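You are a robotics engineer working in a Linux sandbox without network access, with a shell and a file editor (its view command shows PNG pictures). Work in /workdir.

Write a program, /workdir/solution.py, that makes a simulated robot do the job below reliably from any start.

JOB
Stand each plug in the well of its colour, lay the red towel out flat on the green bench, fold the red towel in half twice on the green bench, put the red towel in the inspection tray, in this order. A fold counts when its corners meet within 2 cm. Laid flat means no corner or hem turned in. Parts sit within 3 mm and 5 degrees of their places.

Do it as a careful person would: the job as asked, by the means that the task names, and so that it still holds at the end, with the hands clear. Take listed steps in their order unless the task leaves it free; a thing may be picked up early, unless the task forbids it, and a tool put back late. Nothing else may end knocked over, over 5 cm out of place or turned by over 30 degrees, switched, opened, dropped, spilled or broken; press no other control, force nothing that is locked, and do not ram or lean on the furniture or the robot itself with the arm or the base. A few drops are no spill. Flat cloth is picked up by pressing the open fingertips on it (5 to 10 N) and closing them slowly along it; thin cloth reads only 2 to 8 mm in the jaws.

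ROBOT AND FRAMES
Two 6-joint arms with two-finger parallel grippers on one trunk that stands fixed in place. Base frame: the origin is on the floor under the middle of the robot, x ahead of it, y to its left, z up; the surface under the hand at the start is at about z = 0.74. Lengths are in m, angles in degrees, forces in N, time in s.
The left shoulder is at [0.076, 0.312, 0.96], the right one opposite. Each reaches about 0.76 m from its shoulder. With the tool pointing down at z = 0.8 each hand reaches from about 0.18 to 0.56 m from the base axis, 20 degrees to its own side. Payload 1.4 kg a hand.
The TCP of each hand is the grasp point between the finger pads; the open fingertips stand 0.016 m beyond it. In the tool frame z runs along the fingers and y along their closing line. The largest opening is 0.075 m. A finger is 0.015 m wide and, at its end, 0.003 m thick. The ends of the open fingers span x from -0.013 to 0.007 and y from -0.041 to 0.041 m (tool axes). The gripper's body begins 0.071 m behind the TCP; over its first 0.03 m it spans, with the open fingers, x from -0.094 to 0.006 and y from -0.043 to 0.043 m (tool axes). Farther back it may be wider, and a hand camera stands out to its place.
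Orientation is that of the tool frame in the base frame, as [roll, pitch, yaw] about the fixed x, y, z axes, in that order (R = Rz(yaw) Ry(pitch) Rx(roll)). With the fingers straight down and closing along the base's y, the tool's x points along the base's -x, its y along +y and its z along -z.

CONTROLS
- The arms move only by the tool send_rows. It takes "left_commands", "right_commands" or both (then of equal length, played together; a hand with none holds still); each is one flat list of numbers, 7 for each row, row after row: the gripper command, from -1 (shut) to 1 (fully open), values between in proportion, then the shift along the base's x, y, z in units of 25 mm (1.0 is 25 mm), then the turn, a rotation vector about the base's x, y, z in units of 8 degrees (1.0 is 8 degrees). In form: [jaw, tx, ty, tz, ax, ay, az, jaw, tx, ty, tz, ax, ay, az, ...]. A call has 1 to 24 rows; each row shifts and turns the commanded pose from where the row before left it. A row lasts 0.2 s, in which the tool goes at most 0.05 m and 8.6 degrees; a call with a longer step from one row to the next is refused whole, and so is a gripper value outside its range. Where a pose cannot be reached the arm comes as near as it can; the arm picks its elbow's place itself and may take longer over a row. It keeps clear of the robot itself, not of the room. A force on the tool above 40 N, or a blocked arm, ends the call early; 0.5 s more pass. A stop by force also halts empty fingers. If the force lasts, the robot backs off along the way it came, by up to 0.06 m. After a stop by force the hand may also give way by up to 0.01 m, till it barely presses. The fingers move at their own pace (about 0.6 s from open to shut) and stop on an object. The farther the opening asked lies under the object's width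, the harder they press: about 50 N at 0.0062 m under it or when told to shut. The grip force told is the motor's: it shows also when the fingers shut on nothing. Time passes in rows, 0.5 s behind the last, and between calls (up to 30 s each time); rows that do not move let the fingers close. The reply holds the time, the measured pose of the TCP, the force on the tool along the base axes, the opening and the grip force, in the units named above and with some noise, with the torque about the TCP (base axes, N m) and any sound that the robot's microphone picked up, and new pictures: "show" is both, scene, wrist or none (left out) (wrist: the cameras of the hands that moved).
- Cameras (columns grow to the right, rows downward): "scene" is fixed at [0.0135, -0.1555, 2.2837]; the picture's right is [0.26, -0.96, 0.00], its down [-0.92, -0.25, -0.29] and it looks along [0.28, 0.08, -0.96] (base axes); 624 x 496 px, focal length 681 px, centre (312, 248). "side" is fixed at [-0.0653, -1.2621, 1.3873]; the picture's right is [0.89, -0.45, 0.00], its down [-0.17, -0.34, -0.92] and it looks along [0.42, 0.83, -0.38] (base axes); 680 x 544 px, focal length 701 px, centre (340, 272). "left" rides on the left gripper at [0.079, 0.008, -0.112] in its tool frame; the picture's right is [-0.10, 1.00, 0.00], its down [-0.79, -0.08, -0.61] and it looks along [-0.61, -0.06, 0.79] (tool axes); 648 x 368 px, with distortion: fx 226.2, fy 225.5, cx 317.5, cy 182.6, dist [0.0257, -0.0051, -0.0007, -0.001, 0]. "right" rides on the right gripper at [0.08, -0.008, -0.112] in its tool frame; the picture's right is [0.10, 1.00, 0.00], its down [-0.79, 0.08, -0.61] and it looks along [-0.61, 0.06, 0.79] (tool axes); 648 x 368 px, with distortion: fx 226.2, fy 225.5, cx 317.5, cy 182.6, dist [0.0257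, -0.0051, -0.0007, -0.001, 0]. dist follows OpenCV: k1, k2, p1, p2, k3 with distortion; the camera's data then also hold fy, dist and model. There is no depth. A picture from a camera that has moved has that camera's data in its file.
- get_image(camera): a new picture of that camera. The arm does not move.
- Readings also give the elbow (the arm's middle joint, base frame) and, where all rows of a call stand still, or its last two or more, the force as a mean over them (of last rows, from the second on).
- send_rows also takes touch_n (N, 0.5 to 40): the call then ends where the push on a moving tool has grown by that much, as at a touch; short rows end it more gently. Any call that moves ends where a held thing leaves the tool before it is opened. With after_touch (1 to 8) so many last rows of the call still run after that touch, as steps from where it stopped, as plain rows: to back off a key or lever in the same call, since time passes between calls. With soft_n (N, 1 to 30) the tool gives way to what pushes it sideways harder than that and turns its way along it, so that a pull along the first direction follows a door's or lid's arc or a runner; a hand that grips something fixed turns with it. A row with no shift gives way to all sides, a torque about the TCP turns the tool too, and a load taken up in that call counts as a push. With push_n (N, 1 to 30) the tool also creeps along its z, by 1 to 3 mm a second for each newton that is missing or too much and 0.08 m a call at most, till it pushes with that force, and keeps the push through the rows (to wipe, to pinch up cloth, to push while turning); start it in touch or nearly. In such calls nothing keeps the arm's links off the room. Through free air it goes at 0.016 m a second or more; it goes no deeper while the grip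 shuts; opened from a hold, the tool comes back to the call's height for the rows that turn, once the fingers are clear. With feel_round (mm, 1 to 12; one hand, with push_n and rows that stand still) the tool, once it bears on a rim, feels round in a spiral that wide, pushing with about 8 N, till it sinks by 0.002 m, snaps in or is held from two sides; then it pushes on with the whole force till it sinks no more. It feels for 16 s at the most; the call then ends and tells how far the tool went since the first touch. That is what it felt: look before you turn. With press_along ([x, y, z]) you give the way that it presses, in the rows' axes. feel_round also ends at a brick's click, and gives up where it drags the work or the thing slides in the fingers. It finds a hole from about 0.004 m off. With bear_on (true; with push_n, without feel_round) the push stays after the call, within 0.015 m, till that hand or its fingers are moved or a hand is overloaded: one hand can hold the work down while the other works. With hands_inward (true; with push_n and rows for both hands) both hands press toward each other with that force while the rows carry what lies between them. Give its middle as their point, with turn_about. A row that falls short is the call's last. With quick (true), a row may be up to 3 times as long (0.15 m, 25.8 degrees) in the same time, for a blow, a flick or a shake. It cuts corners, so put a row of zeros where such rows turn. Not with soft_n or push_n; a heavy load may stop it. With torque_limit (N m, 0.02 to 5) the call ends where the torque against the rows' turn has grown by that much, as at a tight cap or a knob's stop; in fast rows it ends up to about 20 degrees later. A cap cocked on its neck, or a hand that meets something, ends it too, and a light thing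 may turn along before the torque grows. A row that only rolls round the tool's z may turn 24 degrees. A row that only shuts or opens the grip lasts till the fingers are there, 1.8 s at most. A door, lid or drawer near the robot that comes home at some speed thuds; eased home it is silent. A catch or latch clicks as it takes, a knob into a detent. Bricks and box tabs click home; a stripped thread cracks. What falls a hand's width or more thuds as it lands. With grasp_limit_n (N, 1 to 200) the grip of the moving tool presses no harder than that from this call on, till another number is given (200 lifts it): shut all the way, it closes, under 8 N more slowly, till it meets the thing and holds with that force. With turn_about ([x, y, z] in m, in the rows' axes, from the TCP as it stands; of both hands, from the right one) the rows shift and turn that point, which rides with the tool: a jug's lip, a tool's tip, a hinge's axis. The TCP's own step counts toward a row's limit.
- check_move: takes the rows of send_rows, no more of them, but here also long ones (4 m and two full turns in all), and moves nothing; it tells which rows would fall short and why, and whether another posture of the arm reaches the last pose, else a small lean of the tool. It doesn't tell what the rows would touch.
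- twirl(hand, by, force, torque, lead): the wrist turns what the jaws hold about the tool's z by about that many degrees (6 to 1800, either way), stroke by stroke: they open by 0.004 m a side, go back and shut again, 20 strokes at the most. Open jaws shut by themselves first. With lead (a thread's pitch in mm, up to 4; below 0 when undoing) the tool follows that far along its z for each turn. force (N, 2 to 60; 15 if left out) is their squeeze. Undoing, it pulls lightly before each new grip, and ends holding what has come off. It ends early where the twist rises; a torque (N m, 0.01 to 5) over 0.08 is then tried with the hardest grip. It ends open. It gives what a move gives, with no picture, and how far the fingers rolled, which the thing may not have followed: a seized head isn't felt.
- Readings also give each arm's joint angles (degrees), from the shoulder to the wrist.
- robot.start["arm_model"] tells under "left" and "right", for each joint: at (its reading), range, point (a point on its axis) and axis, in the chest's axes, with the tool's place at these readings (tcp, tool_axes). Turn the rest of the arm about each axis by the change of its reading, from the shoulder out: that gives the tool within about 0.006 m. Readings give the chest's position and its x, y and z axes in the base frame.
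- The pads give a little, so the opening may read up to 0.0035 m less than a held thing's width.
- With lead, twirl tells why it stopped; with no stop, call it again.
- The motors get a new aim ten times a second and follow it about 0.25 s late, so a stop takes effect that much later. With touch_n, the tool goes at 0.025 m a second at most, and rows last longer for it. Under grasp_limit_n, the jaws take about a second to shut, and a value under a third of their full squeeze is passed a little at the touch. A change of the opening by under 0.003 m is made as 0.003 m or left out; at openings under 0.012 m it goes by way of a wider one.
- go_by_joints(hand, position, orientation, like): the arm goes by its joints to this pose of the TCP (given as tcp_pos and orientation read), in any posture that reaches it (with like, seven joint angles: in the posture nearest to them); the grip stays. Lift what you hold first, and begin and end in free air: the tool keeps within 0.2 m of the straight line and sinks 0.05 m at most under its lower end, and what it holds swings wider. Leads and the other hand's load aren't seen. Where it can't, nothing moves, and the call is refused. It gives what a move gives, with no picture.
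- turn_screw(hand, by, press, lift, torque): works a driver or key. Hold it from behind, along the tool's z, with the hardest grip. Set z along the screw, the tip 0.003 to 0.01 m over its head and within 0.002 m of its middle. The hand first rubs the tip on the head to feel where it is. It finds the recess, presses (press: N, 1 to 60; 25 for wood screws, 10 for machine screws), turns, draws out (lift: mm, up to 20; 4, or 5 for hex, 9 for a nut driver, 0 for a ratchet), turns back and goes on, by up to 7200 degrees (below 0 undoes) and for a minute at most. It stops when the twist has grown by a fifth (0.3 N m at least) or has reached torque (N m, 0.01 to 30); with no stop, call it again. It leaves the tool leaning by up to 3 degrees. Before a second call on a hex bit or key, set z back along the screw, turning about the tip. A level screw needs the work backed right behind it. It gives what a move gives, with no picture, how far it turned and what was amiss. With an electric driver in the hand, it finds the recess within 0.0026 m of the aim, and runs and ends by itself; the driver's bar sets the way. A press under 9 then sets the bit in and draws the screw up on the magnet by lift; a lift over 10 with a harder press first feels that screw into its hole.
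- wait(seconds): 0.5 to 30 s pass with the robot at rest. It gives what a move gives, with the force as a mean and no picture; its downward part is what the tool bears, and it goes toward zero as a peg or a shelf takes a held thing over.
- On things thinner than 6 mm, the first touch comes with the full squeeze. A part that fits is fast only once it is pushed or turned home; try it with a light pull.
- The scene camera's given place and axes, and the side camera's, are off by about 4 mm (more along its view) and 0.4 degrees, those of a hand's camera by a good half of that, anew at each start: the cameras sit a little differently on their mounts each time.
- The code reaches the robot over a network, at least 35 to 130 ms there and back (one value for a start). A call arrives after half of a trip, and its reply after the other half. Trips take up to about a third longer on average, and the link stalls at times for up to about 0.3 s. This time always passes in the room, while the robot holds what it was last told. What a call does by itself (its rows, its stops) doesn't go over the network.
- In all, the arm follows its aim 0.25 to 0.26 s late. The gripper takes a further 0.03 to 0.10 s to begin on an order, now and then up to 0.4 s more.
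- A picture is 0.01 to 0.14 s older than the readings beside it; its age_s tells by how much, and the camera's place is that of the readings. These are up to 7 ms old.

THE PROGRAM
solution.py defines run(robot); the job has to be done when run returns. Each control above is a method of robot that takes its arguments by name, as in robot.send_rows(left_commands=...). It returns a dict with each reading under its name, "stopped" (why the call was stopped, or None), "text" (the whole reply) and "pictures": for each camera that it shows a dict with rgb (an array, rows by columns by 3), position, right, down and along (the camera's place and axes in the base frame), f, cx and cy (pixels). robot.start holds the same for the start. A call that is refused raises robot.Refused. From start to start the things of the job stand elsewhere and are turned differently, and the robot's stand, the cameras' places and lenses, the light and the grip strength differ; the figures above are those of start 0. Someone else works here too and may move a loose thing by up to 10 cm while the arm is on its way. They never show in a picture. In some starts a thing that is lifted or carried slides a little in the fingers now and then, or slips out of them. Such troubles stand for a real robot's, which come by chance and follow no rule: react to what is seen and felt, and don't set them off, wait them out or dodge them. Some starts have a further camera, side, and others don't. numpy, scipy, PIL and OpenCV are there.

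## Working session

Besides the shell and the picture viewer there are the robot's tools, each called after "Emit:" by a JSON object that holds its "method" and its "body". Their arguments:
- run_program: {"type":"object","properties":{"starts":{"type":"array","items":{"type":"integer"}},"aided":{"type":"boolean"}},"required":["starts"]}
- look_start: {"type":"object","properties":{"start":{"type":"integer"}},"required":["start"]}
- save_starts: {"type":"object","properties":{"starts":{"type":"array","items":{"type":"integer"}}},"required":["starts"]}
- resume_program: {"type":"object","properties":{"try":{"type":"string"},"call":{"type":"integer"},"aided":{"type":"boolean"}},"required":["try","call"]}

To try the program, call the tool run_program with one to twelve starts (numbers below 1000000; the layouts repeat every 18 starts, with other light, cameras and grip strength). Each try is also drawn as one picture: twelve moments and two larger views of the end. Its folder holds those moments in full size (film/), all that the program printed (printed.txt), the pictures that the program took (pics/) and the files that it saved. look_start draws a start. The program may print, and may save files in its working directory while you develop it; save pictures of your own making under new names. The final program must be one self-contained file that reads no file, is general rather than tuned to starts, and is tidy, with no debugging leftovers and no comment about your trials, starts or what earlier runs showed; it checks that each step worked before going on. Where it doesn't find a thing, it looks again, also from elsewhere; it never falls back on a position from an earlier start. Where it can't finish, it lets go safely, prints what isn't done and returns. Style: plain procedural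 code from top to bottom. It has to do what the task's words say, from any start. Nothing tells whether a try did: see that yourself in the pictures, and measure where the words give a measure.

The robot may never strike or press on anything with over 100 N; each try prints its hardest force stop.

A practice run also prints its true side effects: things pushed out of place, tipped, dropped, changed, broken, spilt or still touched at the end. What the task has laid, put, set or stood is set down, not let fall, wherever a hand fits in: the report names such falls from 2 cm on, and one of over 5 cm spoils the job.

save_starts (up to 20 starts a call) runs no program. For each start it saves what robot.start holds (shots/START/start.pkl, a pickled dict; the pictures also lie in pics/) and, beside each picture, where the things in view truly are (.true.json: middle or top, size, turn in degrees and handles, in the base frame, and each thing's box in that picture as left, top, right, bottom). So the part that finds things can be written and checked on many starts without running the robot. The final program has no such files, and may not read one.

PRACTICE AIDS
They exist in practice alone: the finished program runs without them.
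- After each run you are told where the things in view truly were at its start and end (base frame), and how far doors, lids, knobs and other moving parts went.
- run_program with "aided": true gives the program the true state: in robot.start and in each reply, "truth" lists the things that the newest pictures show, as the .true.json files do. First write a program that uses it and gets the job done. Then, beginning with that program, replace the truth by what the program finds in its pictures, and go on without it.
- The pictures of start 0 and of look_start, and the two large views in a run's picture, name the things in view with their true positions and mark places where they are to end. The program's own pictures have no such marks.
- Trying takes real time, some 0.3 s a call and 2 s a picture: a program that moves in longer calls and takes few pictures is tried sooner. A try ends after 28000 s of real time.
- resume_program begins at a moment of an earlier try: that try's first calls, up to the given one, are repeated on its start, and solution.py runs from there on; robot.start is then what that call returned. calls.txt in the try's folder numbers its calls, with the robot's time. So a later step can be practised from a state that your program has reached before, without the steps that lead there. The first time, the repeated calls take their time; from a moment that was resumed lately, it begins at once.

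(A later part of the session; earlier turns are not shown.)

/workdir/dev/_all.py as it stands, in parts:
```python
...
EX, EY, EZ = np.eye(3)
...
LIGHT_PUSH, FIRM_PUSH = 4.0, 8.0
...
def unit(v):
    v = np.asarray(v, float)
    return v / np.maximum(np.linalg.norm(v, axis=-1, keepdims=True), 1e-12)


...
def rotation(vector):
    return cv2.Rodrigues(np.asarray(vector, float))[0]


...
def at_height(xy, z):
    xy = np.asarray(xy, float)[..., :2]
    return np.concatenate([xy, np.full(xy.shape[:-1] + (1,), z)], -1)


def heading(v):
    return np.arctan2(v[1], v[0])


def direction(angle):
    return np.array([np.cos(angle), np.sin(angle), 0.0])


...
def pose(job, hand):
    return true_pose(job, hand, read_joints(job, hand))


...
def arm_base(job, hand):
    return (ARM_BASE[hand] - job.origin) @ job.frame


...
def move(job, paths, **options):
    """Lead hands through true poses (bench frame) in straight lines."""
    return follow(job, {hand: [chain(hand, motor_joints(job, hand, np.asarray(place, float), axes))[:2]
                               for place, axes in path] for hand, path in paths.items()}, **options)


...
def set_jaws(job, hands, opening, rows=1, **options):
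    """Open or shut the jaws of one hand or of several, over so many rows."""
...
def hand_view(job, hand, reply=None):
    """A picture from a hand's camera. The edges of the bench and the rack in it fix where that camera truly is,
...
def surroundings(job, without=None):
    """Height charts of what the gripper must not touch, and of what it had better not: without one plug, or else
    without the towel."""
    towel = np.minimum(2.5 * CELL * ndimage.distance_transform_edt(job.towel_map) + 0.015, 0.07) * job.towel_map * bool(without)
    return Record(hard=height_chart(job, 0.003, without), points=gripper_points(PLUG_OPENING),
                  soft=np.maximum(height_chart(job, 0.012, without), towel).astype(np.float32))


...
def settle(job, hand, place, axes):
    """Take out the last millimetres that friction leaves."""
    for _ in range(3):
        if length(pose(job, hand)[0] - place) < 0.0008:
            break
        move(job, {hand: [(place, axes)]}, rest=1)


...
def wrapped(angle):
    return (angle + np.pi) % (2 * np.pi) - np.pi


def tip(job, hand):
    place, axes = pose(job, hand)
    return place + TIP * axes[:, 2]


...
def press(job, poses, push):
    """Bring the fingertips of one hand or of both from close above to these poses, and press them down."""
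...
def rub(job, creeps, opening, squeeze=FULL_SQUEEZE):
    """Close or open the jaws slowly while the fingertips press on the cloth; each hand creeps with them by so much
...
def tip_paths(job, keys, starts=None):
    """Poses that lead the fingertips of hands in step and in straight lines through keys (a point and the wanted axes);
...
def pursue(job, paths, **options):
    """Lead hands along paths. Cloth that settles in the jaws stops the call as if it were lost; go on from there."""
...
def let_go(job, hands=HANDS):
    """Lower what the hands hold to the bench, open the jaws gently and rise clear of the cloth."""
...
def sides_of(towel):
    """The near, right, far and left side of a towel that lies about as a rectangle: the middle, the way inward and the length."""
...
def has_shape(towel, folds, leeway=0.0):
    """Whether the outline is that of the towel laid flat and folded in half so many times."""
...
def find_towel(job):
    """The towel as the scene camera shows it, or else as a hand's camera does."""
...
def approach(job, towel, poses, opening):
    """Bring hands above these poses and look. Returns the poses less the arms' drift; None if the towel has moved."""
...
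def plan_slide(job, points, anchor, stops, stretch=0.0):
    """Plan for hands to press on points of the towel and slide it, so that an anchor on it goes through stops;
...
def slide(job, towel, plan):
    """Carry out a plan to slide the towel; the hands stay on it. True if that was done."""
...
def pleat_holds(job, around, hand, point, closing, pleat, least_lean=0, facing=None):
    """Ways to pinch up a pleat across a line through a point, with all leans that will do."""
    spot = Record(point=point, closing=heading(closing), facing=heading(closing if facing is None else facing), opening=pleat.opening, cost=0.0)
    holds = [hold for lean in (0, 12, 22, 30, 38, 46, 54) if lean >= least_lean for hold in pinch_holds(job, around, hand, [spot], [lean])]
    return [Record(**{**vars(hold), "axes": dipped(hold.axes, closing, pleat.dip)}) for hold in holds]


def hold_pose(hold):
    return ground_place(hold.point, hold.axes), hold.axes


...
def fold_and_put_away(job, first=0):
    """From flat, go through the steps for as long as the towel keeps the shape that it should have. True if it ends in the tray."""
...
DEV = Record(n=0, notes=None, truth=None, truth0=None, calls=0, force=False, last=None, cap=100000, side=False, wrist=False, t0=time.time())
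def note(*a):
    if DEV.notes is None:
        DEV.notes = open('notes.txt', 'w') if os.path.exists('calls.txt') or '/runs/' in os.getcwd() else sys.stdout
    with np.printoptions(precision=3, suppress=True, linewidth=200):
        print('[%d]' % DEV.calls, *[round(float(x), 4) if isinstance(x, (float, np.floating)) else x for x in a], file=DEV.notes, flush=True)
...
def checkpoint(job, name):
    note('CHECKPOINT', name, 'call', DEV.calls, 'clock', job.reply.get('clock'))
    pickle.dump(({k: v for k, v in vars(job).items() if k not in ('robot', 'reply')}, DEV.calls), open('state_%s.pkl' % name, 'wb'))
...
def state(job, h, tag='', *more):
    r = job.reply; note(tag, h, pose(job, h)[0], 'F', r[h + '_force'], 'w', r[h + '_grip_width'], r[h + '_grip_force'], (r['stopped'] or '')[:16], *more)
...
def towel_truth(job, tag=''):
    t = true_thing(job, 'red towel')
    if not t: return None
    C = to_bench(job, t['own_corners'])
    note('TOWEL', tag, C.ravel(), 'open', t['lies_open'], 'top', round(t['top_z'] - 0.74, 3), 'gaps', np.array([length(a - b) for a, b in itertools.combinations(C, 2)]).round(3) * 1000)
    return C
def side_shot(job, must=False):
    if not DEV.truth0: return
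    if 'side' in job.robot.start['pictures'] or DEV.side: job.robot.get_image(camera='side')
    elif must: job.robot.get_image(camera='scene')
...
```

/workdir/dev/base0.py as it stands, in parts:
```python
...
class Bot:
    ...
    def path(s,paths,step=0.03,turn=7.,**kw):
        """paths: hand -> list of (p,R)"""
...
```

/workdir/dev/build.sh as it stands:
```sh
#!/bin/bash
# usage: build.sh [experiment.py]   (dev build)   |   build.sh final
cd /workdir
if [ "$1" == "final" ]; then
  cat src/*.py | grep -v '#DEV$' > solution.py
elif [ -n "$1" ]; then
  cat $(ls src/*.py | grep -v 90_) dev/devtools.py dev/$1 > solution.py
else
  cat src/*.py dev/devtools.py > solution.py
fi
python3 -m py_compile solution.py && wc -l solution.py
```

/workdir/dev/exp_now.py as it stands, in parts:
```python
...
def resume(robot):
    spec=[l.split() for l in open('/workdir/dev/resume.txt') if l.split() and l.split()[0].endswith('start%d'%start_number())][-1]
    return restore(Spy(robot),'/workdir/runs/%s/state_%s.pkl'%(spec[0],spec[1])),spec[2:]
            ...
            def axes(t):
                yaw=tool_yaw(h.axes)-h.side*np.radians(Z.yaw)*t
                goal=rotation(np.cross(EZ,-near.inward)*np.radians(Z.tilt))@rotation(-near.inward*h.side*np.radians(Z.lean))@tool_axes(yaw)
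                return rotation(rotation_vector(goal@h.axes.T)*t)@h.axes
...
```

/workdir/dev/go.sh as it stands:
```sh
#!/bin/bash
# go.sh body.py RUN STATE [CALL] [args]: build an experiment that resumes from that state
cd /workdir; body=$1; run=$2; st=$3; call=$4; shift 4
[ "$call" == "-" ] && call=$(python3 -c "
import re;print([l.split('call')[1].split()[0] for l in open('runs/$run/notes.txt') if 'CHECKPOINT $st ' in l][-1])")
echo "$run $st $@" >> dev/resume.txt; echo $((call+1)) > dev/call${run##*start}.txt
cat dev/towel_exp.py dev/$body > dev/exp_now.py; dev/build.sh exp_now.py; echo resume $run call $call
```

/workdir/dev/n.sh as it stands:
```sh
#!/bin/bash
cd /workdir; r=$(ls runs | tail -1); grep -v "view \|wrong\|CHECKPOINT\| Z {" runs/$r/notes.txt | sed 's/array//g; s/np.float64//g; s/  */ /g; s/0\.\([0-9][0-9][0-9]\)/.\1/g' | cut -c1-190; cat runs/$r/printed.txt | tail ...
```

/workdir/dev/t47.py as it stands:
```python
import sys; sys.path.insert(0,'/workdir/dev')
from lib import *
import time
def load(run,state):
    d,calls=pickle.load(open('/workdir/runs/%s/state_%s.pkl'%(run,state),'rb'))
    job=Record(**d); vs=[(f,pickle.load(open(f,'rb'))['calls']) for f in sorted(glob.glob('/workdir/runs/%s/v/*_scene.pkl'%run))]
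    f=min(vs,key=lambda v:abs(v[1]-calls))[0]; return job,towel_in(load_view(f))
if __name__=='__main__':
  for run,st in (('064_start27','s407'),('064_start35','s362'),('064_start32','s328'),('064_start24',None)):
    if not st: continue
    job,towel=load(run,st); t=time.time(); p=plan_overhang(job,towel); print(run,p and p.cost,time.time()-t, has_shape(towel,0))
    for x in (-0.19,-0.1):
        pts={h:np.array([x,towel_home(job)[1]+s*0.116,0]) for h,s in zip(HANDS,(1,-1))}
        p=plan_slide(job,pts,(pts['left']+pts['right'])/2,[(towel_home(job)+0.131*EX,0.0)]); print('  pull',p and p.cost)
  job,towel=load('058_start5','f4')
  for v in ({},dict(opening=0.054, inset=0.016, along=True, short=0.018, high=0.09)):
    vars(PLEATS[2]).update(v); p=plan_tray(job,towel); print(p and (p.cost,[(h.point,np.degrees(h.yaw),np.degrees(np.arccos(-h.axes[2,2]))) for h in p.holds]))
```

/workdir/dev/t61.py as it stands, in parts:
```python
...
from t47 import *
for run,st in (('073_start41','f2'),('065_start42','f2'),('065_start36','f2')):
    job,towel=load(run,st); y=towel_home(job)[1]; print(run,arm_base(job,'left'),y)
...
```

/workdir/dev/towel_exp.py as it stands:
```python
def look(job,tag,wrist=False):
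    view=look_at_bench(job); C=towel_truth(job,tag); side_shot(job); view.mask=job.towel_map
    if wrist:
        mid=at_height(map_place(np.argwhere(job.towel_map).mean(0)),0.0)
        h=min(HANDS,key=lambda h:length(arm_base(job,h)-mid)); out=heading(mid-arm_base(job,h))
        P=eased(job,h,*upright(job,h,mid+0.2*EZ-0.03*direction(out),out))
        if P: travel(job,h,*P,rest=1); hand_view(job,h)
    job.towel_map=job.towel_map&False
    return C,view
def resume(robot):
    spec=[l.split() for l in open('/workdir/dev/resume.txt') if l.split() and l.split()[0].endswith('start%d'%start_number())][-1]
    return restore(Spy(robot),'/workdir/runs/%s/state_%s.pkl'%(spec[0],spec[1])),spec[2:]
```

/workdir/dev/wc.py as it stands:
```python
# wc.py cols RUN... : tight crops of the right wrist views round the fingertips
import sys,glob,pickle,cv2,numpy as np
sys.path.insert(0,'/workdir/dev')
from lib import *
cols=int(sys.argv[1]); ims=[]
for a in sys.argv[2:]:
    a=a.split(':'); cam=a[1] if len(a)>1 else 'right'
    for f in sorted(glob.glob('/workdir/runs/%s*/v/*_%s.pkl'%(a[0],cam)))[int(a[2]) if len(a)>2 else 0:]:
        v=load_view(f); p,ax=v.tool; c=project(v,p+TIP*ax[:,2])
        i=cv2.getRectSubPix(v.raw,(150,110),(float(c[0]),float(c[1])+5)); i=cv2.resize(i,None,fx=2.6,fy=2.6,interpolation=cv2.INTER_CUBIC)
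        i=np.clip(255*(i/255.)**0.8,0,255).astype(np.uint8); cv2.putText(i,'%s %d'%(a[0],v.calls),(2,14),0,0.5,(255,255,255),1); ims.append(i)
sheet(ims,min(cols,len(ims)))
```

View /workdir/dev/a.png

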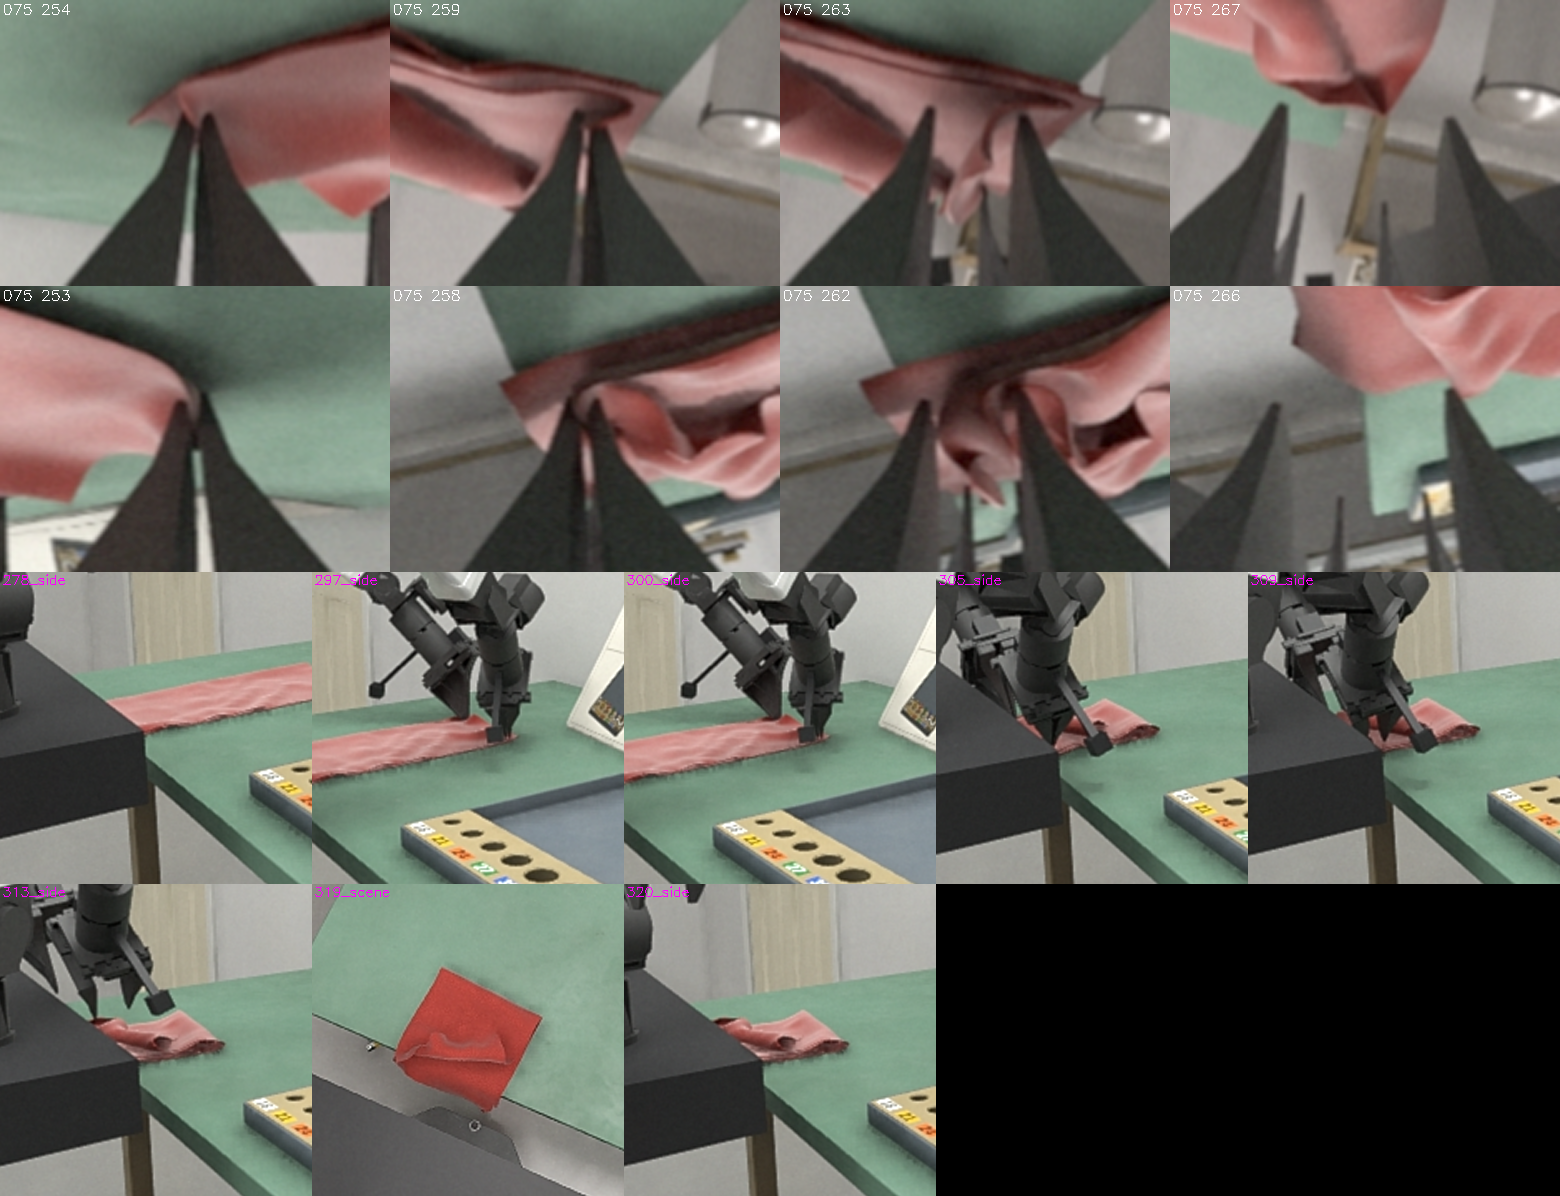

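```bash
cd /workdir && grep -n "def settle" -A16 src/*.py | cut -d- -f3- ; grep -n "def drift" -A22 src/*.py | cut -d- -f3-; grep -n "def hand_view" -A22 src/*.py | cut -d- -f3-; grep -n "def pose_cost" -A22 src/*.py | cut -d- -f3-;  grep -n "def reach" -A10 src/*.py | cut -d- -f3-; cat src/20_arm.py
```

```text
src/62_plug_moves.py:98:def settle(job, hand, place, axes):
    """Take out the last millimetres that friction leaves."""
    for _ in range(3):
        if length(pose(job, hand)[0] - place) < 0.0008:
            break
        move(job, {hand: [(place, axes)]}, rest=1)


def refit_plug(view, colour, plug):
    """Where a view shows a plug that is about where it was, or None. A flat sight says little about the distance."""
    middle = handle_middle(plug)
    fit = fit_plug([view], colour, [*middle, np.arccos(plug.up[2]), heading(plug.up)], [0.016, 0.016, 0, 0, 0.3 * (plug.up[2] < 1)])
    sight = unit(middle - view.place)
    away = unit(at_height(sight, 0.0))
    fit.foot = fit.foot - away * ((handle_middle(fit) - middle) @ away) * ramp(-sight[2], 0.6, 0.1)
    return fit if fit.score > 0.4 and length(handle_middle(fit) - middle) < 0.012 else None

src/62_plug_moves.py:93:def drift(job, hand, view):
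    """How far the tool, as its camera finds it, is from where the arm's model has it."""
    return view.tool[0] - pose(job, hand)[0]


def settle(job, hand, place, axes):
    """Take out the last millimetres that friction leaves."""
    for _ in range(3):
        if length(pose(job, hand)[0] - place) < 0.0008:
            break
        move(job, {hand: [(place, axes)]}, rest=1)


def refit_plug(view, colour, plug):
    """Where a view shows a plug that is about where it was, or None. A flat sight says little about the distance."""
    middle = handle_middle(plug)
    fit = fit_plug([view], colour, [*middle, np.arccos(plug.up[2]), heading(plug.up)], [0.016, 0.016, 0, 0, 0.3 * (plug.up[2] < 1)])
    sight = unit(middle - view.place)
    away = unit(at_height(sight, 0.0))
    fit.foot = fit.foot - away * ((handle_middle(fit) - middle) @ away) * ramp(-sight[2], 0.6, 0.1)
    return fit if fit.score > 0.4 and length(handle_middle(fit) - middle) < 0.012 else None


src/50_calibrate.py:44:def hand_view(job, hand, reply=None):
    """A picture from a hand's camera. The edges of the bench and the rack in it fix where that camera truly is,
    and improve the estimate of the arm's errors. view.tool is the true pose of the tool."""
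    job.reply = reply or with_picture(job, hand)
    picture = job.reply["pictures"][hand]
    arm, q = job.arms[hand], read_joints(job, hand)
    view = add_colours(raw_view(picture))
    view.place, view.axes = camera_pose(job, hand, q, arm.errors)
    place, axes = true_pose(job, hand, q)
    view.gripper = gripper_mask(view, place, axes, job.reply[hand + "_grip_width"])
    view.hidden = (grown(view.gripper, 4) | arm_mask(job, view, other_hand(hand)) | stand_mask(job, view)).astype(np.float32)
    edge_sets = [bench_edges()]
    if job.rack is not None:
        edge_sets += [rack_edges(job.rack)] + [well_edges(job.rack, [c]) for c in COLOURS if c not in job.seated]
    slopes = camera_slopes(job, hand, q)
    doubt = slopes @ arm.doubt @ slopes.T + np.diag([0.0012] * 3 + [0.004] * 3) ** 2
    unsure = np.trace(doubt[3:, 3:]) > 0.025 ** 2
    start = rough_turn(view, edge_sets[:2], place) if unsure else None
    change, left, view.agreeing = fit_edges(lambda change: nudged(view, change), lambda _: edge_sets, doubt,
                                            (12, 7, 4, 2.5) if unsure else (7, 4, 2.5), start)
    surprise = change @ np.linalg.solve(doubt, change)
    note("view", hand, "agree", view.agreeing, "surprise", round(surprise, 1), change[:3] * 1000, np.degrees(change[3:]))  #DEV
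    if view.agreeing >= 15 and surprise < 40:
src/60_plugs.py:39:def pose_cost(job, around, hand, place, axes):
    """How awkward it is to come straight down to this pose; infinite if it cannot be done."""
    low, high = (motor_joints(job, hand, place + rise * EZ, axes) for rise in (0.0, CARRY_RISE))
    spare = min(slack(low), slack(high))
    if spare < 2:
        return np.inf
    gap = min(room(job, hand, low, PLUG_OPENING), room(job, hand, high, PLUG_OPENING))
    points = place + around.points @ axes.T
    if gap < 0.004 or np.min(points[:, 2] - map_value(around.hard, points)) < 0.001:
        return np.inf
    brushed = np.maximum(map_value(around.soft, points) - points[:, 2], 0)
    return (3 * ramp(spare, 15, 2) + 3 * ramp(gap, 0.03, 0.004) + 12 * np.sqrt(brushed.sum())
            + abs(low[4]) + 0.3 * abs(low[5]))


def grip_place(colour, foot, up, axes):
    """Where the TCP goes to hold a plug by its handle: a little way onto the pads, with the fingertips off the ground."""
    place = foot + GRIP_HEIGHT * up - 0.002 * unit(np.cross(axes[:, 1], up)) * np.sign(axes[:, 2] @ up - 1e-6)
    lowest = min(place[2] + axes[2] @ [x, 0, TIP] for x in (-0.010, 0.006))
    return place + max(foot[2] - FOOT_RADIUS[colour] * length(up[:2]) + 0.003 - lowest, 0) * EZ


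def ways_to_hold(job, around, colour, foot, up, choices, yaws=range(0, 360, 15)):
src/20_arm.py:75:def reach(job, hand, place, axes):
    return slack(motor_joints(job, hand, np.asarray(place, float), axes))


def arm_base(job, hand):
    return (ARM_BASE[hand] - job.origin) @ job.frame


def camera_pose(job, hand, q, errors):
    """Place and axes of a hand's camera."""
    place, axes = true_pose(job, hand, q, errors)


# ---------------------------------------------------------------- the arm and its errors

def chain(hand, q):
    """TCP, tool axes, and the places of shoulder, elbow and the two wrist joints, in the base frame."""
    axes = rotation(EZ * q[0])
    shoulder = ARM_BASE[hand] + SHOULDER_OUT * axes[:, 0]
    along = lambda angle: np.sin(angle) * axes[:, 0] + np.cos(angle) * EZ
    elbow = shoulder + UPPER_ARM * along(q[1])
    wrist = elbow + FOREARM * along(q[1] + q[2] - FOREARM_BEND)
    cuff = wrist + WRIST * along(q[1] + q[2] + q[3])
    tool = axes @ rotation(EY * (q[1] + q[2] + q[3])) @ rotation(EX * q[4]) @ rotation(EZ * q[5])
    return cuff + tool @ TCP_FROM_WRIST, tool, np.array([shoulder, elbow, wrist, cuff])


def joints_for(hand, place, axes):
    """Joint angles for a pose in the base frame; the elbow's is far out of range if the pose is too far."""
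    cuff = place - axes @ TCP_FROM_WRIST - ARM_BASE[hand]
    turn = heading(cuff)
    local = rotation(-EZ * turn) @ axes
    pitch = np.arctan2(local[0, 2], local[2, 2]) % (2 * np.pi)
    out = length(cuff[:2]) - SHOULDER_OUT - WRIST * np.sin(pitch)
    up = cuff[2] - WRIST * np.cos(pitch)
    cosine = (out ** 2 + up ** 2 - UPPER_ARM ** 2 - FOREARM ** 2) / (2 * UPPER_ARM * FOREARM)
    bend = np.arccos(np.clip(cosine, -1, 1)) - 3 * max(cosine - 1, 0)
    lift = np.arctan2(out, up) - np.arctan2(FOREARM * np.sin(bend), UPPER_ARM + FOREARM * np.cos(bend))
    return np.array([turn, lift, bend + FOREARM_BEND, pitch - lift - bend - FOREARM_BEND,
                     -np.arcsin(np.clip(local[1, 2], -1, 1)), np.arctan2(local[1, 0], local[1, 1])])


def read_pose(reply, hand):
    roll, pitch, yaw = np.radians(reply[hand + "_orientation"])
    return np.array(reply[hand + "_tcp_pos"]), rotation(EZ * yaw) @ rotation(EY * pitch) @ rotation(EX * roll)


def read_joints(job, hand):
    return joints_for(hand, *read_pose(job.reply, hand))


def joint_errors(q, errors):
    """Offsets of the six joints, with the sag of the three that carry the arm."""
    hand_load = 0.2 * np.sin(q[1] + q[2] + q[3])
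    elbow_load = 0.8 * np.sin(q[1] + q[2] - FOREARM_BEND) + hand_load
    loads = np.array([1.2 * np.sin(q[1]) + elbow_load, elbow_load, hand_load])
    return errors[:6] + np.r_[0, errors[6:9] * loads, 0, 0]


def true_pose(job, hand, q, errors=None):
    """Where the tool really is on the bench when the motors read q."""
    errors = job.arms[hand].errors if errors is None else errors
    place, axes, _ = chain(hand, q + joint_errors(q, errors))
    tilt = rotation([*errors[18:20], 0.0])
    return (ARM_BASE[hand] + errors[9:12] + tilt @ (place - ARM_BASE[hand]) - job.origin) @ job.frame, job.frame.T @ tilt @ axes


def motor_joints(job, hand, place, axes):
    """What the motors must read for the tool to be really at this pose."""
    errors = job.arms[hand].errors
    tilt = rotation([*errors[18:20], 0.0])
    from_base = job.frame @ place + job.origin - errors[9:12] - ARM_BASE[hand]
    q = joints_for(hand, ARM_BASE[hand] + from_base @ tilt, tilt.T @ job.frame @ axes)
    return q - joint_errors(q - joint_errors(q, errors), errors)


def pose(job, hand):
    return true_pose(job, hand, read_joints(job, hand))


def slack(q):
    """Degrees left to the nearest end of a joint's range."""
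    return np.degrees(np.minimum(q - JOINT_RANGE[:, 0], JOINT_RANGE[:, 1] - q).min())


def reach(job, hand, place, axes):
    return slack(motor_joints(job, hand, np.asarray(place, float), axes))


def arm_base(job, hand):
    return (ARM_BASE[hand] - job.origin) @ job.frame


def camera_pose(job, hand, q, errors):
    """Place and axes of a hand's camera."""
    place, axes = true_pose(job, hand, q, errors)
    arm = job.arms[hand]
    return place + axes @ (arm.mount_place + errors[12:15]), axes @ rotation(errors[15:18]) @ arm.mount_axes


def new_arm(start, hand):
    """The errors of an arm: 6 joint offsets, 3 sags, the shift of its base, shift and turn of its camera, 2 base tilts."""
    place, axes = read_pose(start, hand)
    view = raw_view(start["pictures"][hand])
    usual_errors = np.r_[np.radians([0, 0.25, -0.1, 0, 0, 0, 0.33, 0.6, 0.5]), 0.002, 0, -0.0037, 0, 0, -0.002, 0, 0, 0, 0, -0.015]
    spread = np.r_[np.radians([0.7, 0.7, 0.7, 3.2, 2.0, 2.0, 0.3, 0.6, 0.5]), [0.006] * 3, [0.002] * 3, [0.005] * 3, 0.004, 0.006]
    # The readings are about right at the fingertips, so a joint's offset comes with a shift that offsets it.
    link = np.eye(len(spread))
    usual = np.radians([0, 25, 95, 55, 0, 0])
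    for i in range(6):
        link[9:12, i] = (chain(hand, usual)[0] - chain(hand, usual + 1e-4 * np.eye(6)[i])[0]) / 1e-4
    return Record(errors=usual_errors, doubt=link @ np.diag(spread ** 2) @ link.T, opening=start[hand + "_grip_width"],
                  least_width=-1.0, mount_place=axes.T @ (view.place - place), mount_axes=axes.T @ view.axes)
```

```bash
cd /workdir && cat > dev/t16_body.py <<'E'
Z=Record(opening=0.040, depth=0.026, squeeze=200, dip=0.05, creep=0.5, least=0.0015, most=0.02, tilt=30, low=0.022, ahead=0.0, wide=0.045, top=0.11, tray=False, go=0.0, rows=2, cx=-0.22, cy=0.24, off=0.0, hand='left', shots=True)
def turn_back(job, towel):
    near,right,far,left=sides_of(towel)
    points={'left':far.tip+0.06*far.inward,'right':near.tip+0.06*near.inward}; middle=(far.tip+near.tip)/2
    return plan_slide(job,points,middle,[(np.array([Z.cx,Z.cy,0]),np.pi/2-heading(far.tip-near.tip))])
def plan_flip(job,towel):
    around=surroundings(job); near,right,far,left=sides_of(towel)
    a,b=(left,right) if Z.hand=='left' else (right,left); way=unit(b.tip-a.tip)
    pin=a.tip+Z.depth*a.inward+Z.off*near.inward; end=b.tip+(Z.depth-Z.ahead)*b.inward+Z.off*near.inward
    plans=[]
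    for h in pleat_holds(job,around,Z.hand,pin-Z.opening/2*a.inward,a.inward,Z):
        keys=[(at_height(pin+share*(end-pin),z),rotation(np.cross(EZ,way)*np.radians(Z.tilt)*t)@h.axes) for share,z,t in ((0.02,0.03,0),(0.2,0.8*Z.top,0.3),(0.5,Z.top,0.7),(0.8,0.7*Z.top,1),(0.96,Z.low+0.012,1),(1,Z.low,1))]
        plans.append(Record(cost=h.cost,holds=[h],way=way,keys={h.hand:keys},starts={h.hand:hold_pose(h)},end=end))
    for plan in sorted(plans,key=lambda p:p.cost)[:12]:
        plan.paths=tip_paths(job,plan.keys,plan.starts)
        if plan.paths:
            note('PLAN',plan.cost,[(h.point,round(np.degrees(wrapped(h.yaw))),round(np.degrees(np.arccos(min(1,-h.axes[2,2]))))) for h in plan.holds],plan.paths[Z.hand][-1][1][:,2],plan.end)
            return plan
    note('NOPLAN',len(plans))
def shot(job,tag):
    if Z.shots: hand_view(job,Z.hand); side_shot(job,True); towel_truth(job,tag)
    state(job,Z.hand,'  at',tip(job,Z.hand))
def flip(job,towel):
    plan=plan_flip(job,towel); h=Z.hand
    if not take_pleats(job,towel,plan,Z): return
    shot(job,'pinch'); path=plan.paths[h]; n=len(path)
    pursue(job,{h:path[:n//2]},speed=0.10,rest=1); side_shot(job,True); towel_truth(job,'top')
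    pursue(job,{h:path[n//2:-1]},speed=0.10,rest=1); settle(job,h,*path[-1]); shot(job,'laid')
    set_jaws(job,h,Z.wide,rows=Z.rows); shot(job,'opened')
    p,a=pose(job,h)
    move(job,{h:[(p+Z.go*plan.way+up*EZ,a) for up in (0.01,0.07)]},speed=0.06); shot(job,'risen')
def take_pleats(job, towel, plan, pleat):
    poses = approach(job, towel, plan.starts, pleat.opening)
    creeps = {hold.hand: pleat.creep * direction(hold.closing) for hold in plan.holds}
    press(job, poses, FIRM_PUSH); rub(job, creeps, 0.0, pleat.squeeze); return True
def run(robot):
    job,args=resume(robot)
    DEV.force=True
    for a in args:
        if "=" in a: exec(a,globals())
    note('Z',vars(Z))
    towel=find_towel(job); slide(job,towel,turn_back(job,towel)); let_go(job)
    towel=find_towel(job); has_shape(towel,1); checkpoint(job,'h'); flip(job,towel); let_go(job)
    towel=find_towel(job); has_shape(towel,2); checkpoint(job,'q')
    if Z.tray: note('RESULT',fold_and_put_away(job,4))
E
cat > dev/t60.py <<'E'
import sys; sys.path.insert(0,'/workdir/dev')
from t47 import *
import _all
src=open('/workdir/dev/t16_body.py').read()
exec(src[:src.index('def run')],vars(_all))
job,towel=load('073_start41','f2')
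for cx,cy in ((-0.22,0.24),(-0.2,0.2),(-0.2,0.22),(-0.22,0.2)):
    _all.Z.cx,_all.Z.cy=cx,cy; p=_all.turn_back(job,towel); print(cx,cy,p and p.cost)
for run,st in (('073_start41','f1'),('072_start65','f1'),('072_start60','f1'),('072_start57','f1'),('072_start61','f1')):
    job,towel=load(run,st); print(run,towel.middle,arm_base(job,'left'),end=' '); p=_all.plan_flip(job,towel)
E
python3 dev/t60.py 2>&1 | sed 's/array//g' | cut -c1-260
```

```text
-0.22 0.24 2.4085543677521746
-0.2 0.2 2.4609142453120043
-0.2 0.22 2.4609142453120043
-0.22 0.2 2.4085543677521746
073_start41 [-0.201  0.175  0.   ] [-0.532  0.475  0.22 ] [0] PLAN 0.1275 [(([-0.202,  0.345,  0.   ]), 0, 3)] [ 0.425 -0.126 -0.897] [-0.201  0.024  0.   ]
072_start65 [-0.207  0.063  0.   ] [-0.537  0.329  0.22 ] [0] PLAN 0.1208 [(([-0.208,  0.233,  0.   ]), 1, 3)] [ 0.405 -0.057 -0.913] [-0.205 -0.088  0.   ]
072_start60 [-0.111  0.072  0.   ] [-0.449  0.373  0.22 ] [0] PLAN 0.1187 [(([-0.115,  0.243,  0.   ]), 2, 3)] [ 0.462 -0.169 -0.871] [-0.105 -0.081  0.   ]
072_start57 [-0.162  0.059  0.   ] [-0.492  0.325  0.22 ] [0] PLAN 0.1082 [(([-0.162,  0.23 ,  0.   ]), -1, 3)] [ 0.407 -0.058 -0.912] [-0.162 -0.092  0.   ]
072_start61 [-0.214  0.056  0.   ] [-0.544  0.174  0.22 ] [0] PLAN 0.064 [(([-0.215,  0.227,  0.   ]), 2, 3)] [ 0.197  0.295 -0.935] [-0.212 -0.094  0.   ]
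```

```bash
cd /workdir && dev/go.sh t16_body.py 073_start41 f2 - "Z.cx=-0.2;Z.cy=0.19;Z.tray=True"; cat > dev/v.sh <<'E'
#!/bin/bash
# v.sh wristspec... : wrist crops over side/scene crops of the last run
cd /workdir; r=$(ls runs | tail -1 | cut -c1-3); first=$1; shift; a=""; for x in "$@"; do a="$a $r:$x"; done
python3 dev/wc.py 4 $a; cp dev/a.png dev/b.png; python3 dev/tw.py 1 side,scene 6 260 $first >/dev/null; python3 -c "
import cv2,numpy as np
a,b=cv2.imread('dev/a.png'),cv2.imread('dev/b.png'); w=max(a.shape[1],b.shape[1]); f=lambda i:np.pad(i,((0,0),(0,w-i.shape[1]),(0,0))); cv2.imwrite('dev/a.png',np.vstack([f(b),f(a)]))"
E
chmod +x dev/v.sh
```

```text
2597 solution.py
resume 073_start41 call 231
```

Emit:
{"method": "resume_program", "body": {"try": "073_start41", "call": 231, "aided": true}}

```text
start 41: the program ran to its end; ended at 527 s after 72 calls; force stops 0; side effects: kt white on the floor; kt yellow on the floor; kt orange on the floor; kt green on the floor; kt blue on the floor; kt black on the floor; picture: runs/076_start41/film.png
truly, at the start (base frame, m): white setting plug middle [0.359, 0.187, 0.768], turned -33.0 degrees; yellow setting plug middle [0.316, 0.2, 0.768], turned -112.0 degrees; orange setting plug middle [0.542, 0.149, 0.768], turned 27.0 degrees; green setting plug middle [0.463, 0.13, 0.768], turned -95.0 degrees; blue setting plug middle [0.477, 0.247, 0.768], turned -91.0 degrees; black setting plug middle [0.356, 0.131, 0.768], turned -125.0 degrees; red towel middle [0.462, -0.087, 0.76], its own corners [[0.484, -0.096, 0.741], [0.523, -0.2, 0.755], [0.392, -0.033, 0.741], [0.467, 0.024, 0.741]], 21% lying open; green bench top [0.598, -0.18, 0.74], turned -90.0 degrees; inspection tray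 top [0.497, -0.47, 0.744], turned -90.0 degrees; inspection tray middle [0.458, -0.47, 0.752], turned -90.0 degrees
truly, at the end (base frame, m): yellow setting plug middle [0.302, 0.302, 0.01], turned 57.0 degrees; red towel middle [0.506, -0.48, 0.751], its own corners [[0.561, -0.571, 0.759], [0.557, -0.586, 0.746], [0.549, -0.568, 0.745], [0.555, -0.556, 0.745]], 25% lying open; green bench top [0.598, -0.18, 0.74], turned -90.0 degrees; inspection tray top [0.497, -0.47, 0.744], turned -90.0 degrees; inspection tray middle [0.458, -0.47, 0.752], turned -90.0 degrees
```

```bash
cd /workdir; dev/n.sh; dev/v.sh 4 left:2
```

```text
[233] TOWEL look [ .016 .098 .001 .014 .093 .001 -0.34 .085 .001 -.335 .083 .001] open 0.51 top 0.01 gaps [ 5. 356. 351. 354. 349. 5.]
[246] slide 2.4609 {'left': (.0016683569148707375), 'right': (.0018726496093180028)}
[248] slid left [-.196 .303 .019] F [3.8, 0.8, 6.9] w .0698 0.0 
[248] slid right [-.206 .071 .018] F [-4.0, -1.4, 4.6] w .0698 0.2 
[253] TOWEL look [-0.11 .356 .001 -.106 .353 .001 -.125 .006 .001 -.123 0.01 .001] open 0.5 top 0.01 gaps [ 5. 350. 346. 348. 343. 4.]
[254] SHAPE 1 .489 [173.722 176.429 344.611 348.312] 9.7251
[254] PLAN .1103 [(([-.194, .353, 0. ]), -2, 3)] [ 0.41 -.069 -.909] [-.206 .039 0. ]
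[262] pinched left [-.199 .336 .017] F [-0.4, 2.7, 10.5] w .0025 56.8 [-.199 .336 .001]
[264] TOWEL pinch [-.136 .365 .002 -.134 .361 .007 -.123 .008 .001 -.121 .013 .001] open 0.48 top .024 gaps [ 7. 357. 352. 353. 348. 5.]
[264] at left [-.199 .337 .017] F [-0.4, 2.7, 10.5] w .0025 56.8 [-.199 .336 .001]
[266] TOWEL top [-0.14 .239 .089 -.152 .238 .096 -.123 .008 .001 -.121 .013 .001] open 0.33 top .132 gaps [ 14. 248. 243. 251. 246. 5.]
[271] TOWEL laid [-.172 .086 .045 -.184 .076 .044 -.124 -.001 .001 -.121 .004 .001] open 0.26 top .051 gaps [ 16. 109. 106. 107. 105. 6.]
[271] at left [-.213 0.04 .036] F [-2.8, 2.7, 0.3] w .0025 57.5 [-.207 .039 .022]
[274] TOWEL opened [-.138 .011 .019 -.128 -.005 .028 -.123 -.001 .001 -.121 .003 .001] open 0.26 top 0.03 gaps [21. 26. 26. 28. 29. 4.]
[274] at left [-.212 .038 .036] F [-0.2, 0.3, 1.1] w .0446 0.1 [-.206 .036 .022]
[277] TOWEL risen [-.135 .009 .012 -.126 -.011 0.01 -.123 -.002 .001 -.121 .003 .001] open 0.27 top 0.03 gaps [22. 20. 19. 13. 17. 5.]
[277] at left [-.212 .037 .103] F [0.2, -0.9, -1.4] w .0446 0.1 [-.206 .036 .088]
[280] TOWEL look [-.135 .009 .012 -.126 -.011 0.01 -.123 -.002 .001 -.121 .003 .001] open 0.27 top 0.03 gaps [22. 20. 19. 13. 17. 5.]
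[281] SHAPE 2 .254 [169.895 175.603 179.776 185.572] 9.2759
[282] TOWEL look [-.135 .009 .012 -.126 -.011 0.01 -.123 -.002 .001 -.121 .003 .001] open 0.27 top 0.03 gaps [22. 20. 19. 13. 17. 5.]
[283] SHAPE 2 .254 [171.332 175.523 179.698 184.846] 8.7317
[292] pinched right [-.212 .041 .019] F [-0.1, -2.8, 10.1] w .0059 9.0 [-.212 .042 .003]
[294] carried right [-.105 -.255 .088] F [1.6, -1.3, -0.6] w .0034 57.2 [-.101 -.247 .075] -3.2325
[295] TOWEL carried [-.043 -.273 .097 -.063 -.288 .069 -.057 -.275 .065 -0.06 -0.26 .059] open 0.2 top .105 gaps [38. 35. 44. 15. 30. 16.]
[296] carried right [-.111 -.355 .035] F [0.2, -0.2, 0.8] w .0034 56.9 [-.105 -.349 .022] -22.6357
[297] TOWEL carried [-.051 -.369 .058 -.067 -.386 .026 -0.06 -.373 .021 -.055 -.362 .017] open 0.23 top .064 gaps [40. 38. 42. 16. 28. 13.]
[302] TOWEL look [-.037 -.391 .019 -.041 -.406 .006 -.049 -.388 .005 -.043 -.376 .005] open 0.25 top .035 gaps [20. 19. 21. 20. 30. 13.]
[303] IN TRAY True [1.906 -8.839 0. ]
[303] SHAPE 2 .246 [153.77 174.901 185.418 193.125] 16.5113
[303] RESULT True
```

View /workdir/dev/a.png

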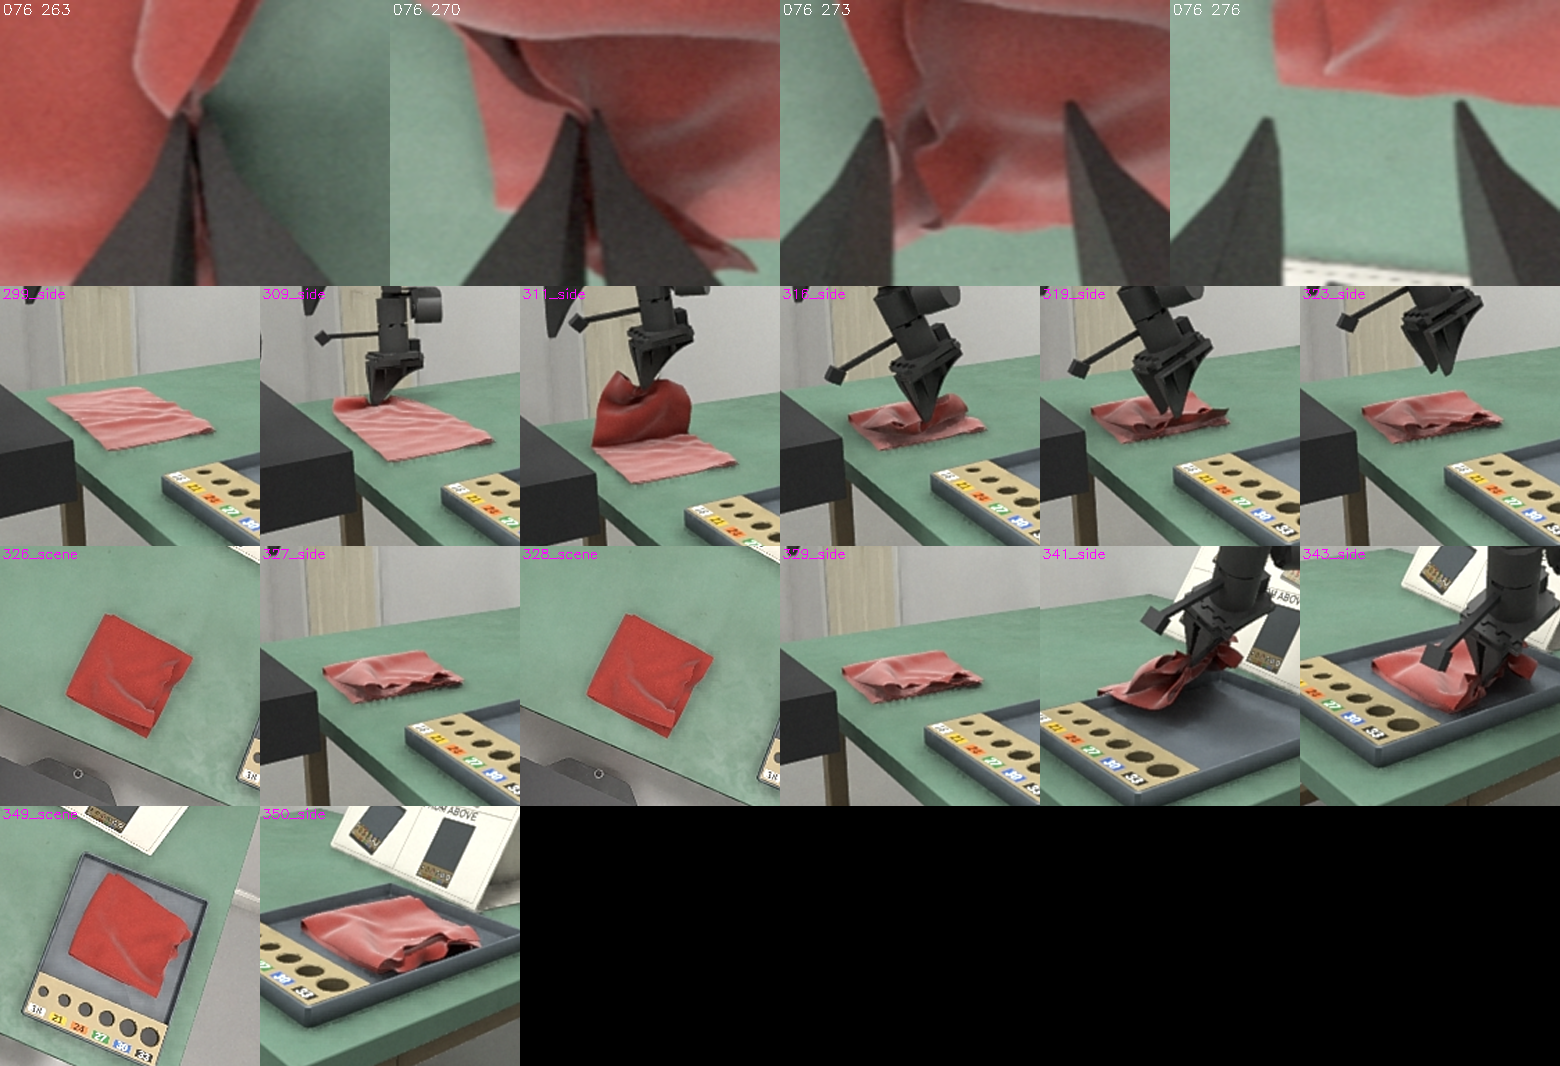

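```bash
cd /workdir && sed -i "s/a,b=(left,right) if Z.hand=='left' else (right,left)/a,b=(left,right)/" dev/t16_body.py && dev/go.sh t16_body.py 073_start41 f2 - "Z.cx=-0.21;Z.cy=0.07;Z.hand='right';Z.tilt=45;Z.tray=True"
```

```text
2597 solution.py
resume 073_start41 call 231
```

Emit:
{"method": "resume_program", "body": {"try": "073_start41", "call": 231, "aided": true}}

```text
start 41: the program ran to its end; ended at 506 s after 59 calls; force stops 0; side effects: kt white on the floor; kt yellow on the floor; kt orange on the floor; kt green on the floor; kt blue on the floor; kt black on the floor; picture: runs/077_start41/film.png
truly, at the start (base frame, m): white setting plug middle [0.359, 0.187, 0.768], turned -33.0 degrees; yellow setting plug middle [0.316, 0.2, 0.768], turned -112.0 degrees; orange setting plug middle [0.542, 0.149, 0.768], turned 27.0 degrees; green setting plug middle [0.463, 0.13, 0.768], turned -95.0 degrees; blue setting plug middle [0.477, 0.247, 0.768], turned -91.0 degrees; black setting plug middle [0.356, 0.131, 0.768], turned -125.0 degrees; red towel middle [0.462, -0.087, 0.76], its own corners [[0.484, -0.096, 0.741], [0.523, -0.2, 0.755], [0.392, -0.033, 0.741], [0.467, 0.024, 0.741]], 21% lying open; green bench top [0.598, -0.18, 0.74], turned -90.0 degrees; inspection tray top [0.497, -0.47, 0.744], turned -90.0 degrees; inspection tray middle [0.458, -0.47, 0.752], turned -90.0 degrees
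truly, at the end (base frame, m): yellow setting plug middle [0.302, 0.302, 0.01], turned 57.0 degrees; red towel middle [0.342, -0.079, 0.75], its own corners [[0.416, 0.027, 0.742], [0.425, 0.018, 0.743], [0.251, -0.195, 0.741], [0.256, -0.193, 0.741]], 24% lying open; green bench top [0.598, -0.18, 0.74], turned -90.0 degrees; inspection tray top [0.497, -0.47, 0.744], turned -90.0 degrees; inspection tray middle [0.458, -0.47, 0.752], turned -90.0 degrees
```

```bash
cd /workdir; dev/n.sh; dev/v.sh 4 right:2
```

```text
[233] TOWEL look [ .016 .098 .001 .014 .093 .001 -0.34 .085 .001 -.335 .083 .001] open 0.51 top 0.01 gaps [ 5. 356. 351. 354. 349. 5.]
[249] slide 2.618 {'left': (.0067462567097674), 'right': (.10423370378046194)}
[251] slid left [-.208 .186 .018] F [3.8, -0.2, 6.9] w .0698 0.0 
[251] slid right [-0.21 -.047 0.05 ] F [-1.4, 0.0, 0.4] w .0698 0.1 
[256] TOWEL look [-.111 .228 .001 -.107 .223 .001 -.345 -.004 .001 -.339 -.003 .001] open 0.37 top .036 gaps [ 6. 330. 325. 329. 324. 6.]
[257] PLAN .136 [(([-.271, .213, 0. ]), 28, 3)] [-.135 .659 -0.74 ] [-.251 .071 0. ]
[268] pinched right [-0.27 .198 .019] F [0.1, 3.7, 10.5] w .0062 12.8 [-0.27 .198 .003]
[270] TOWEL pinch [-.111 .224 .001 -.109 0.22 .002 -.344 -.015 .001 -.339 -.013 .001] open 0.36 top .032 gaps [ 5. 334. 329. 332. 327. 5.]
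[270] at right [-0.27 .199 .019] F [0.1, 3.7, 10.5] w .0062 12.8 [-0.27 .198 .003]
[272] TOWEL top [-.138 .215 .001 -.136 .211 .002 -.347 -.014 .001 -.342 -.012 .001] open 0.28 top .099 gaps [ 5. 310. 305. 308. 304. 5.]
[278] TOWEL laid [-.185 .204 .004 -.178 .194 .003 -.348 -.014 .001 -.342 -.012 .001] open 0.23 top .058 gaps [ 12. 272. 267. 269. 263. 6.]
[278] at right [-.249 .061 .033] F [-1.9, -0.2, 0.9] w .0053 6.9 [-.252 .071 .021]
[281] TOWEL opened [-.183 .206 .002 -.174 .198 .003 -.347 -.015 .001 -.342 -.013 .001] open 0.24 top .055 gaps [ 12. 275. 271. 274. 270. 5.]
[281] at right [-.251 .061 .033] F [1.0, 0.6, 1.2] w .0453 0.1 [-.253 .071 .021]
[284] TOWEL risen [-.182 .207 .002 -.173 .198 .003 -.347 -.015 .001 -.342 -.013 .001] open 0.24 top 0.05 gaps [ 13. 277. 272. 275. 270. 5.]
[284] at right [-0.25 .061 .101] F [0.9, 1.4, -1.9] w .0453 0.0 [-.252 .072 .089]
[287] TOWEL look [-.182 .207 .002 -.173 .198 .003 -.347 -.015 .001 -.342 -.013 .001] open 0.24 top 0.05 gaps [ 13. 277. 272. 275. 270. 5.]
[289] TOWEL look [-.182 .207 .002 -.173 .198 .003 -.347 -.015 .001 -.342 -.013 .001] open 0.24 top 0.05 gaps [ 13. 277. 272. 275. 270. 5.]
[290] RESULT False
```

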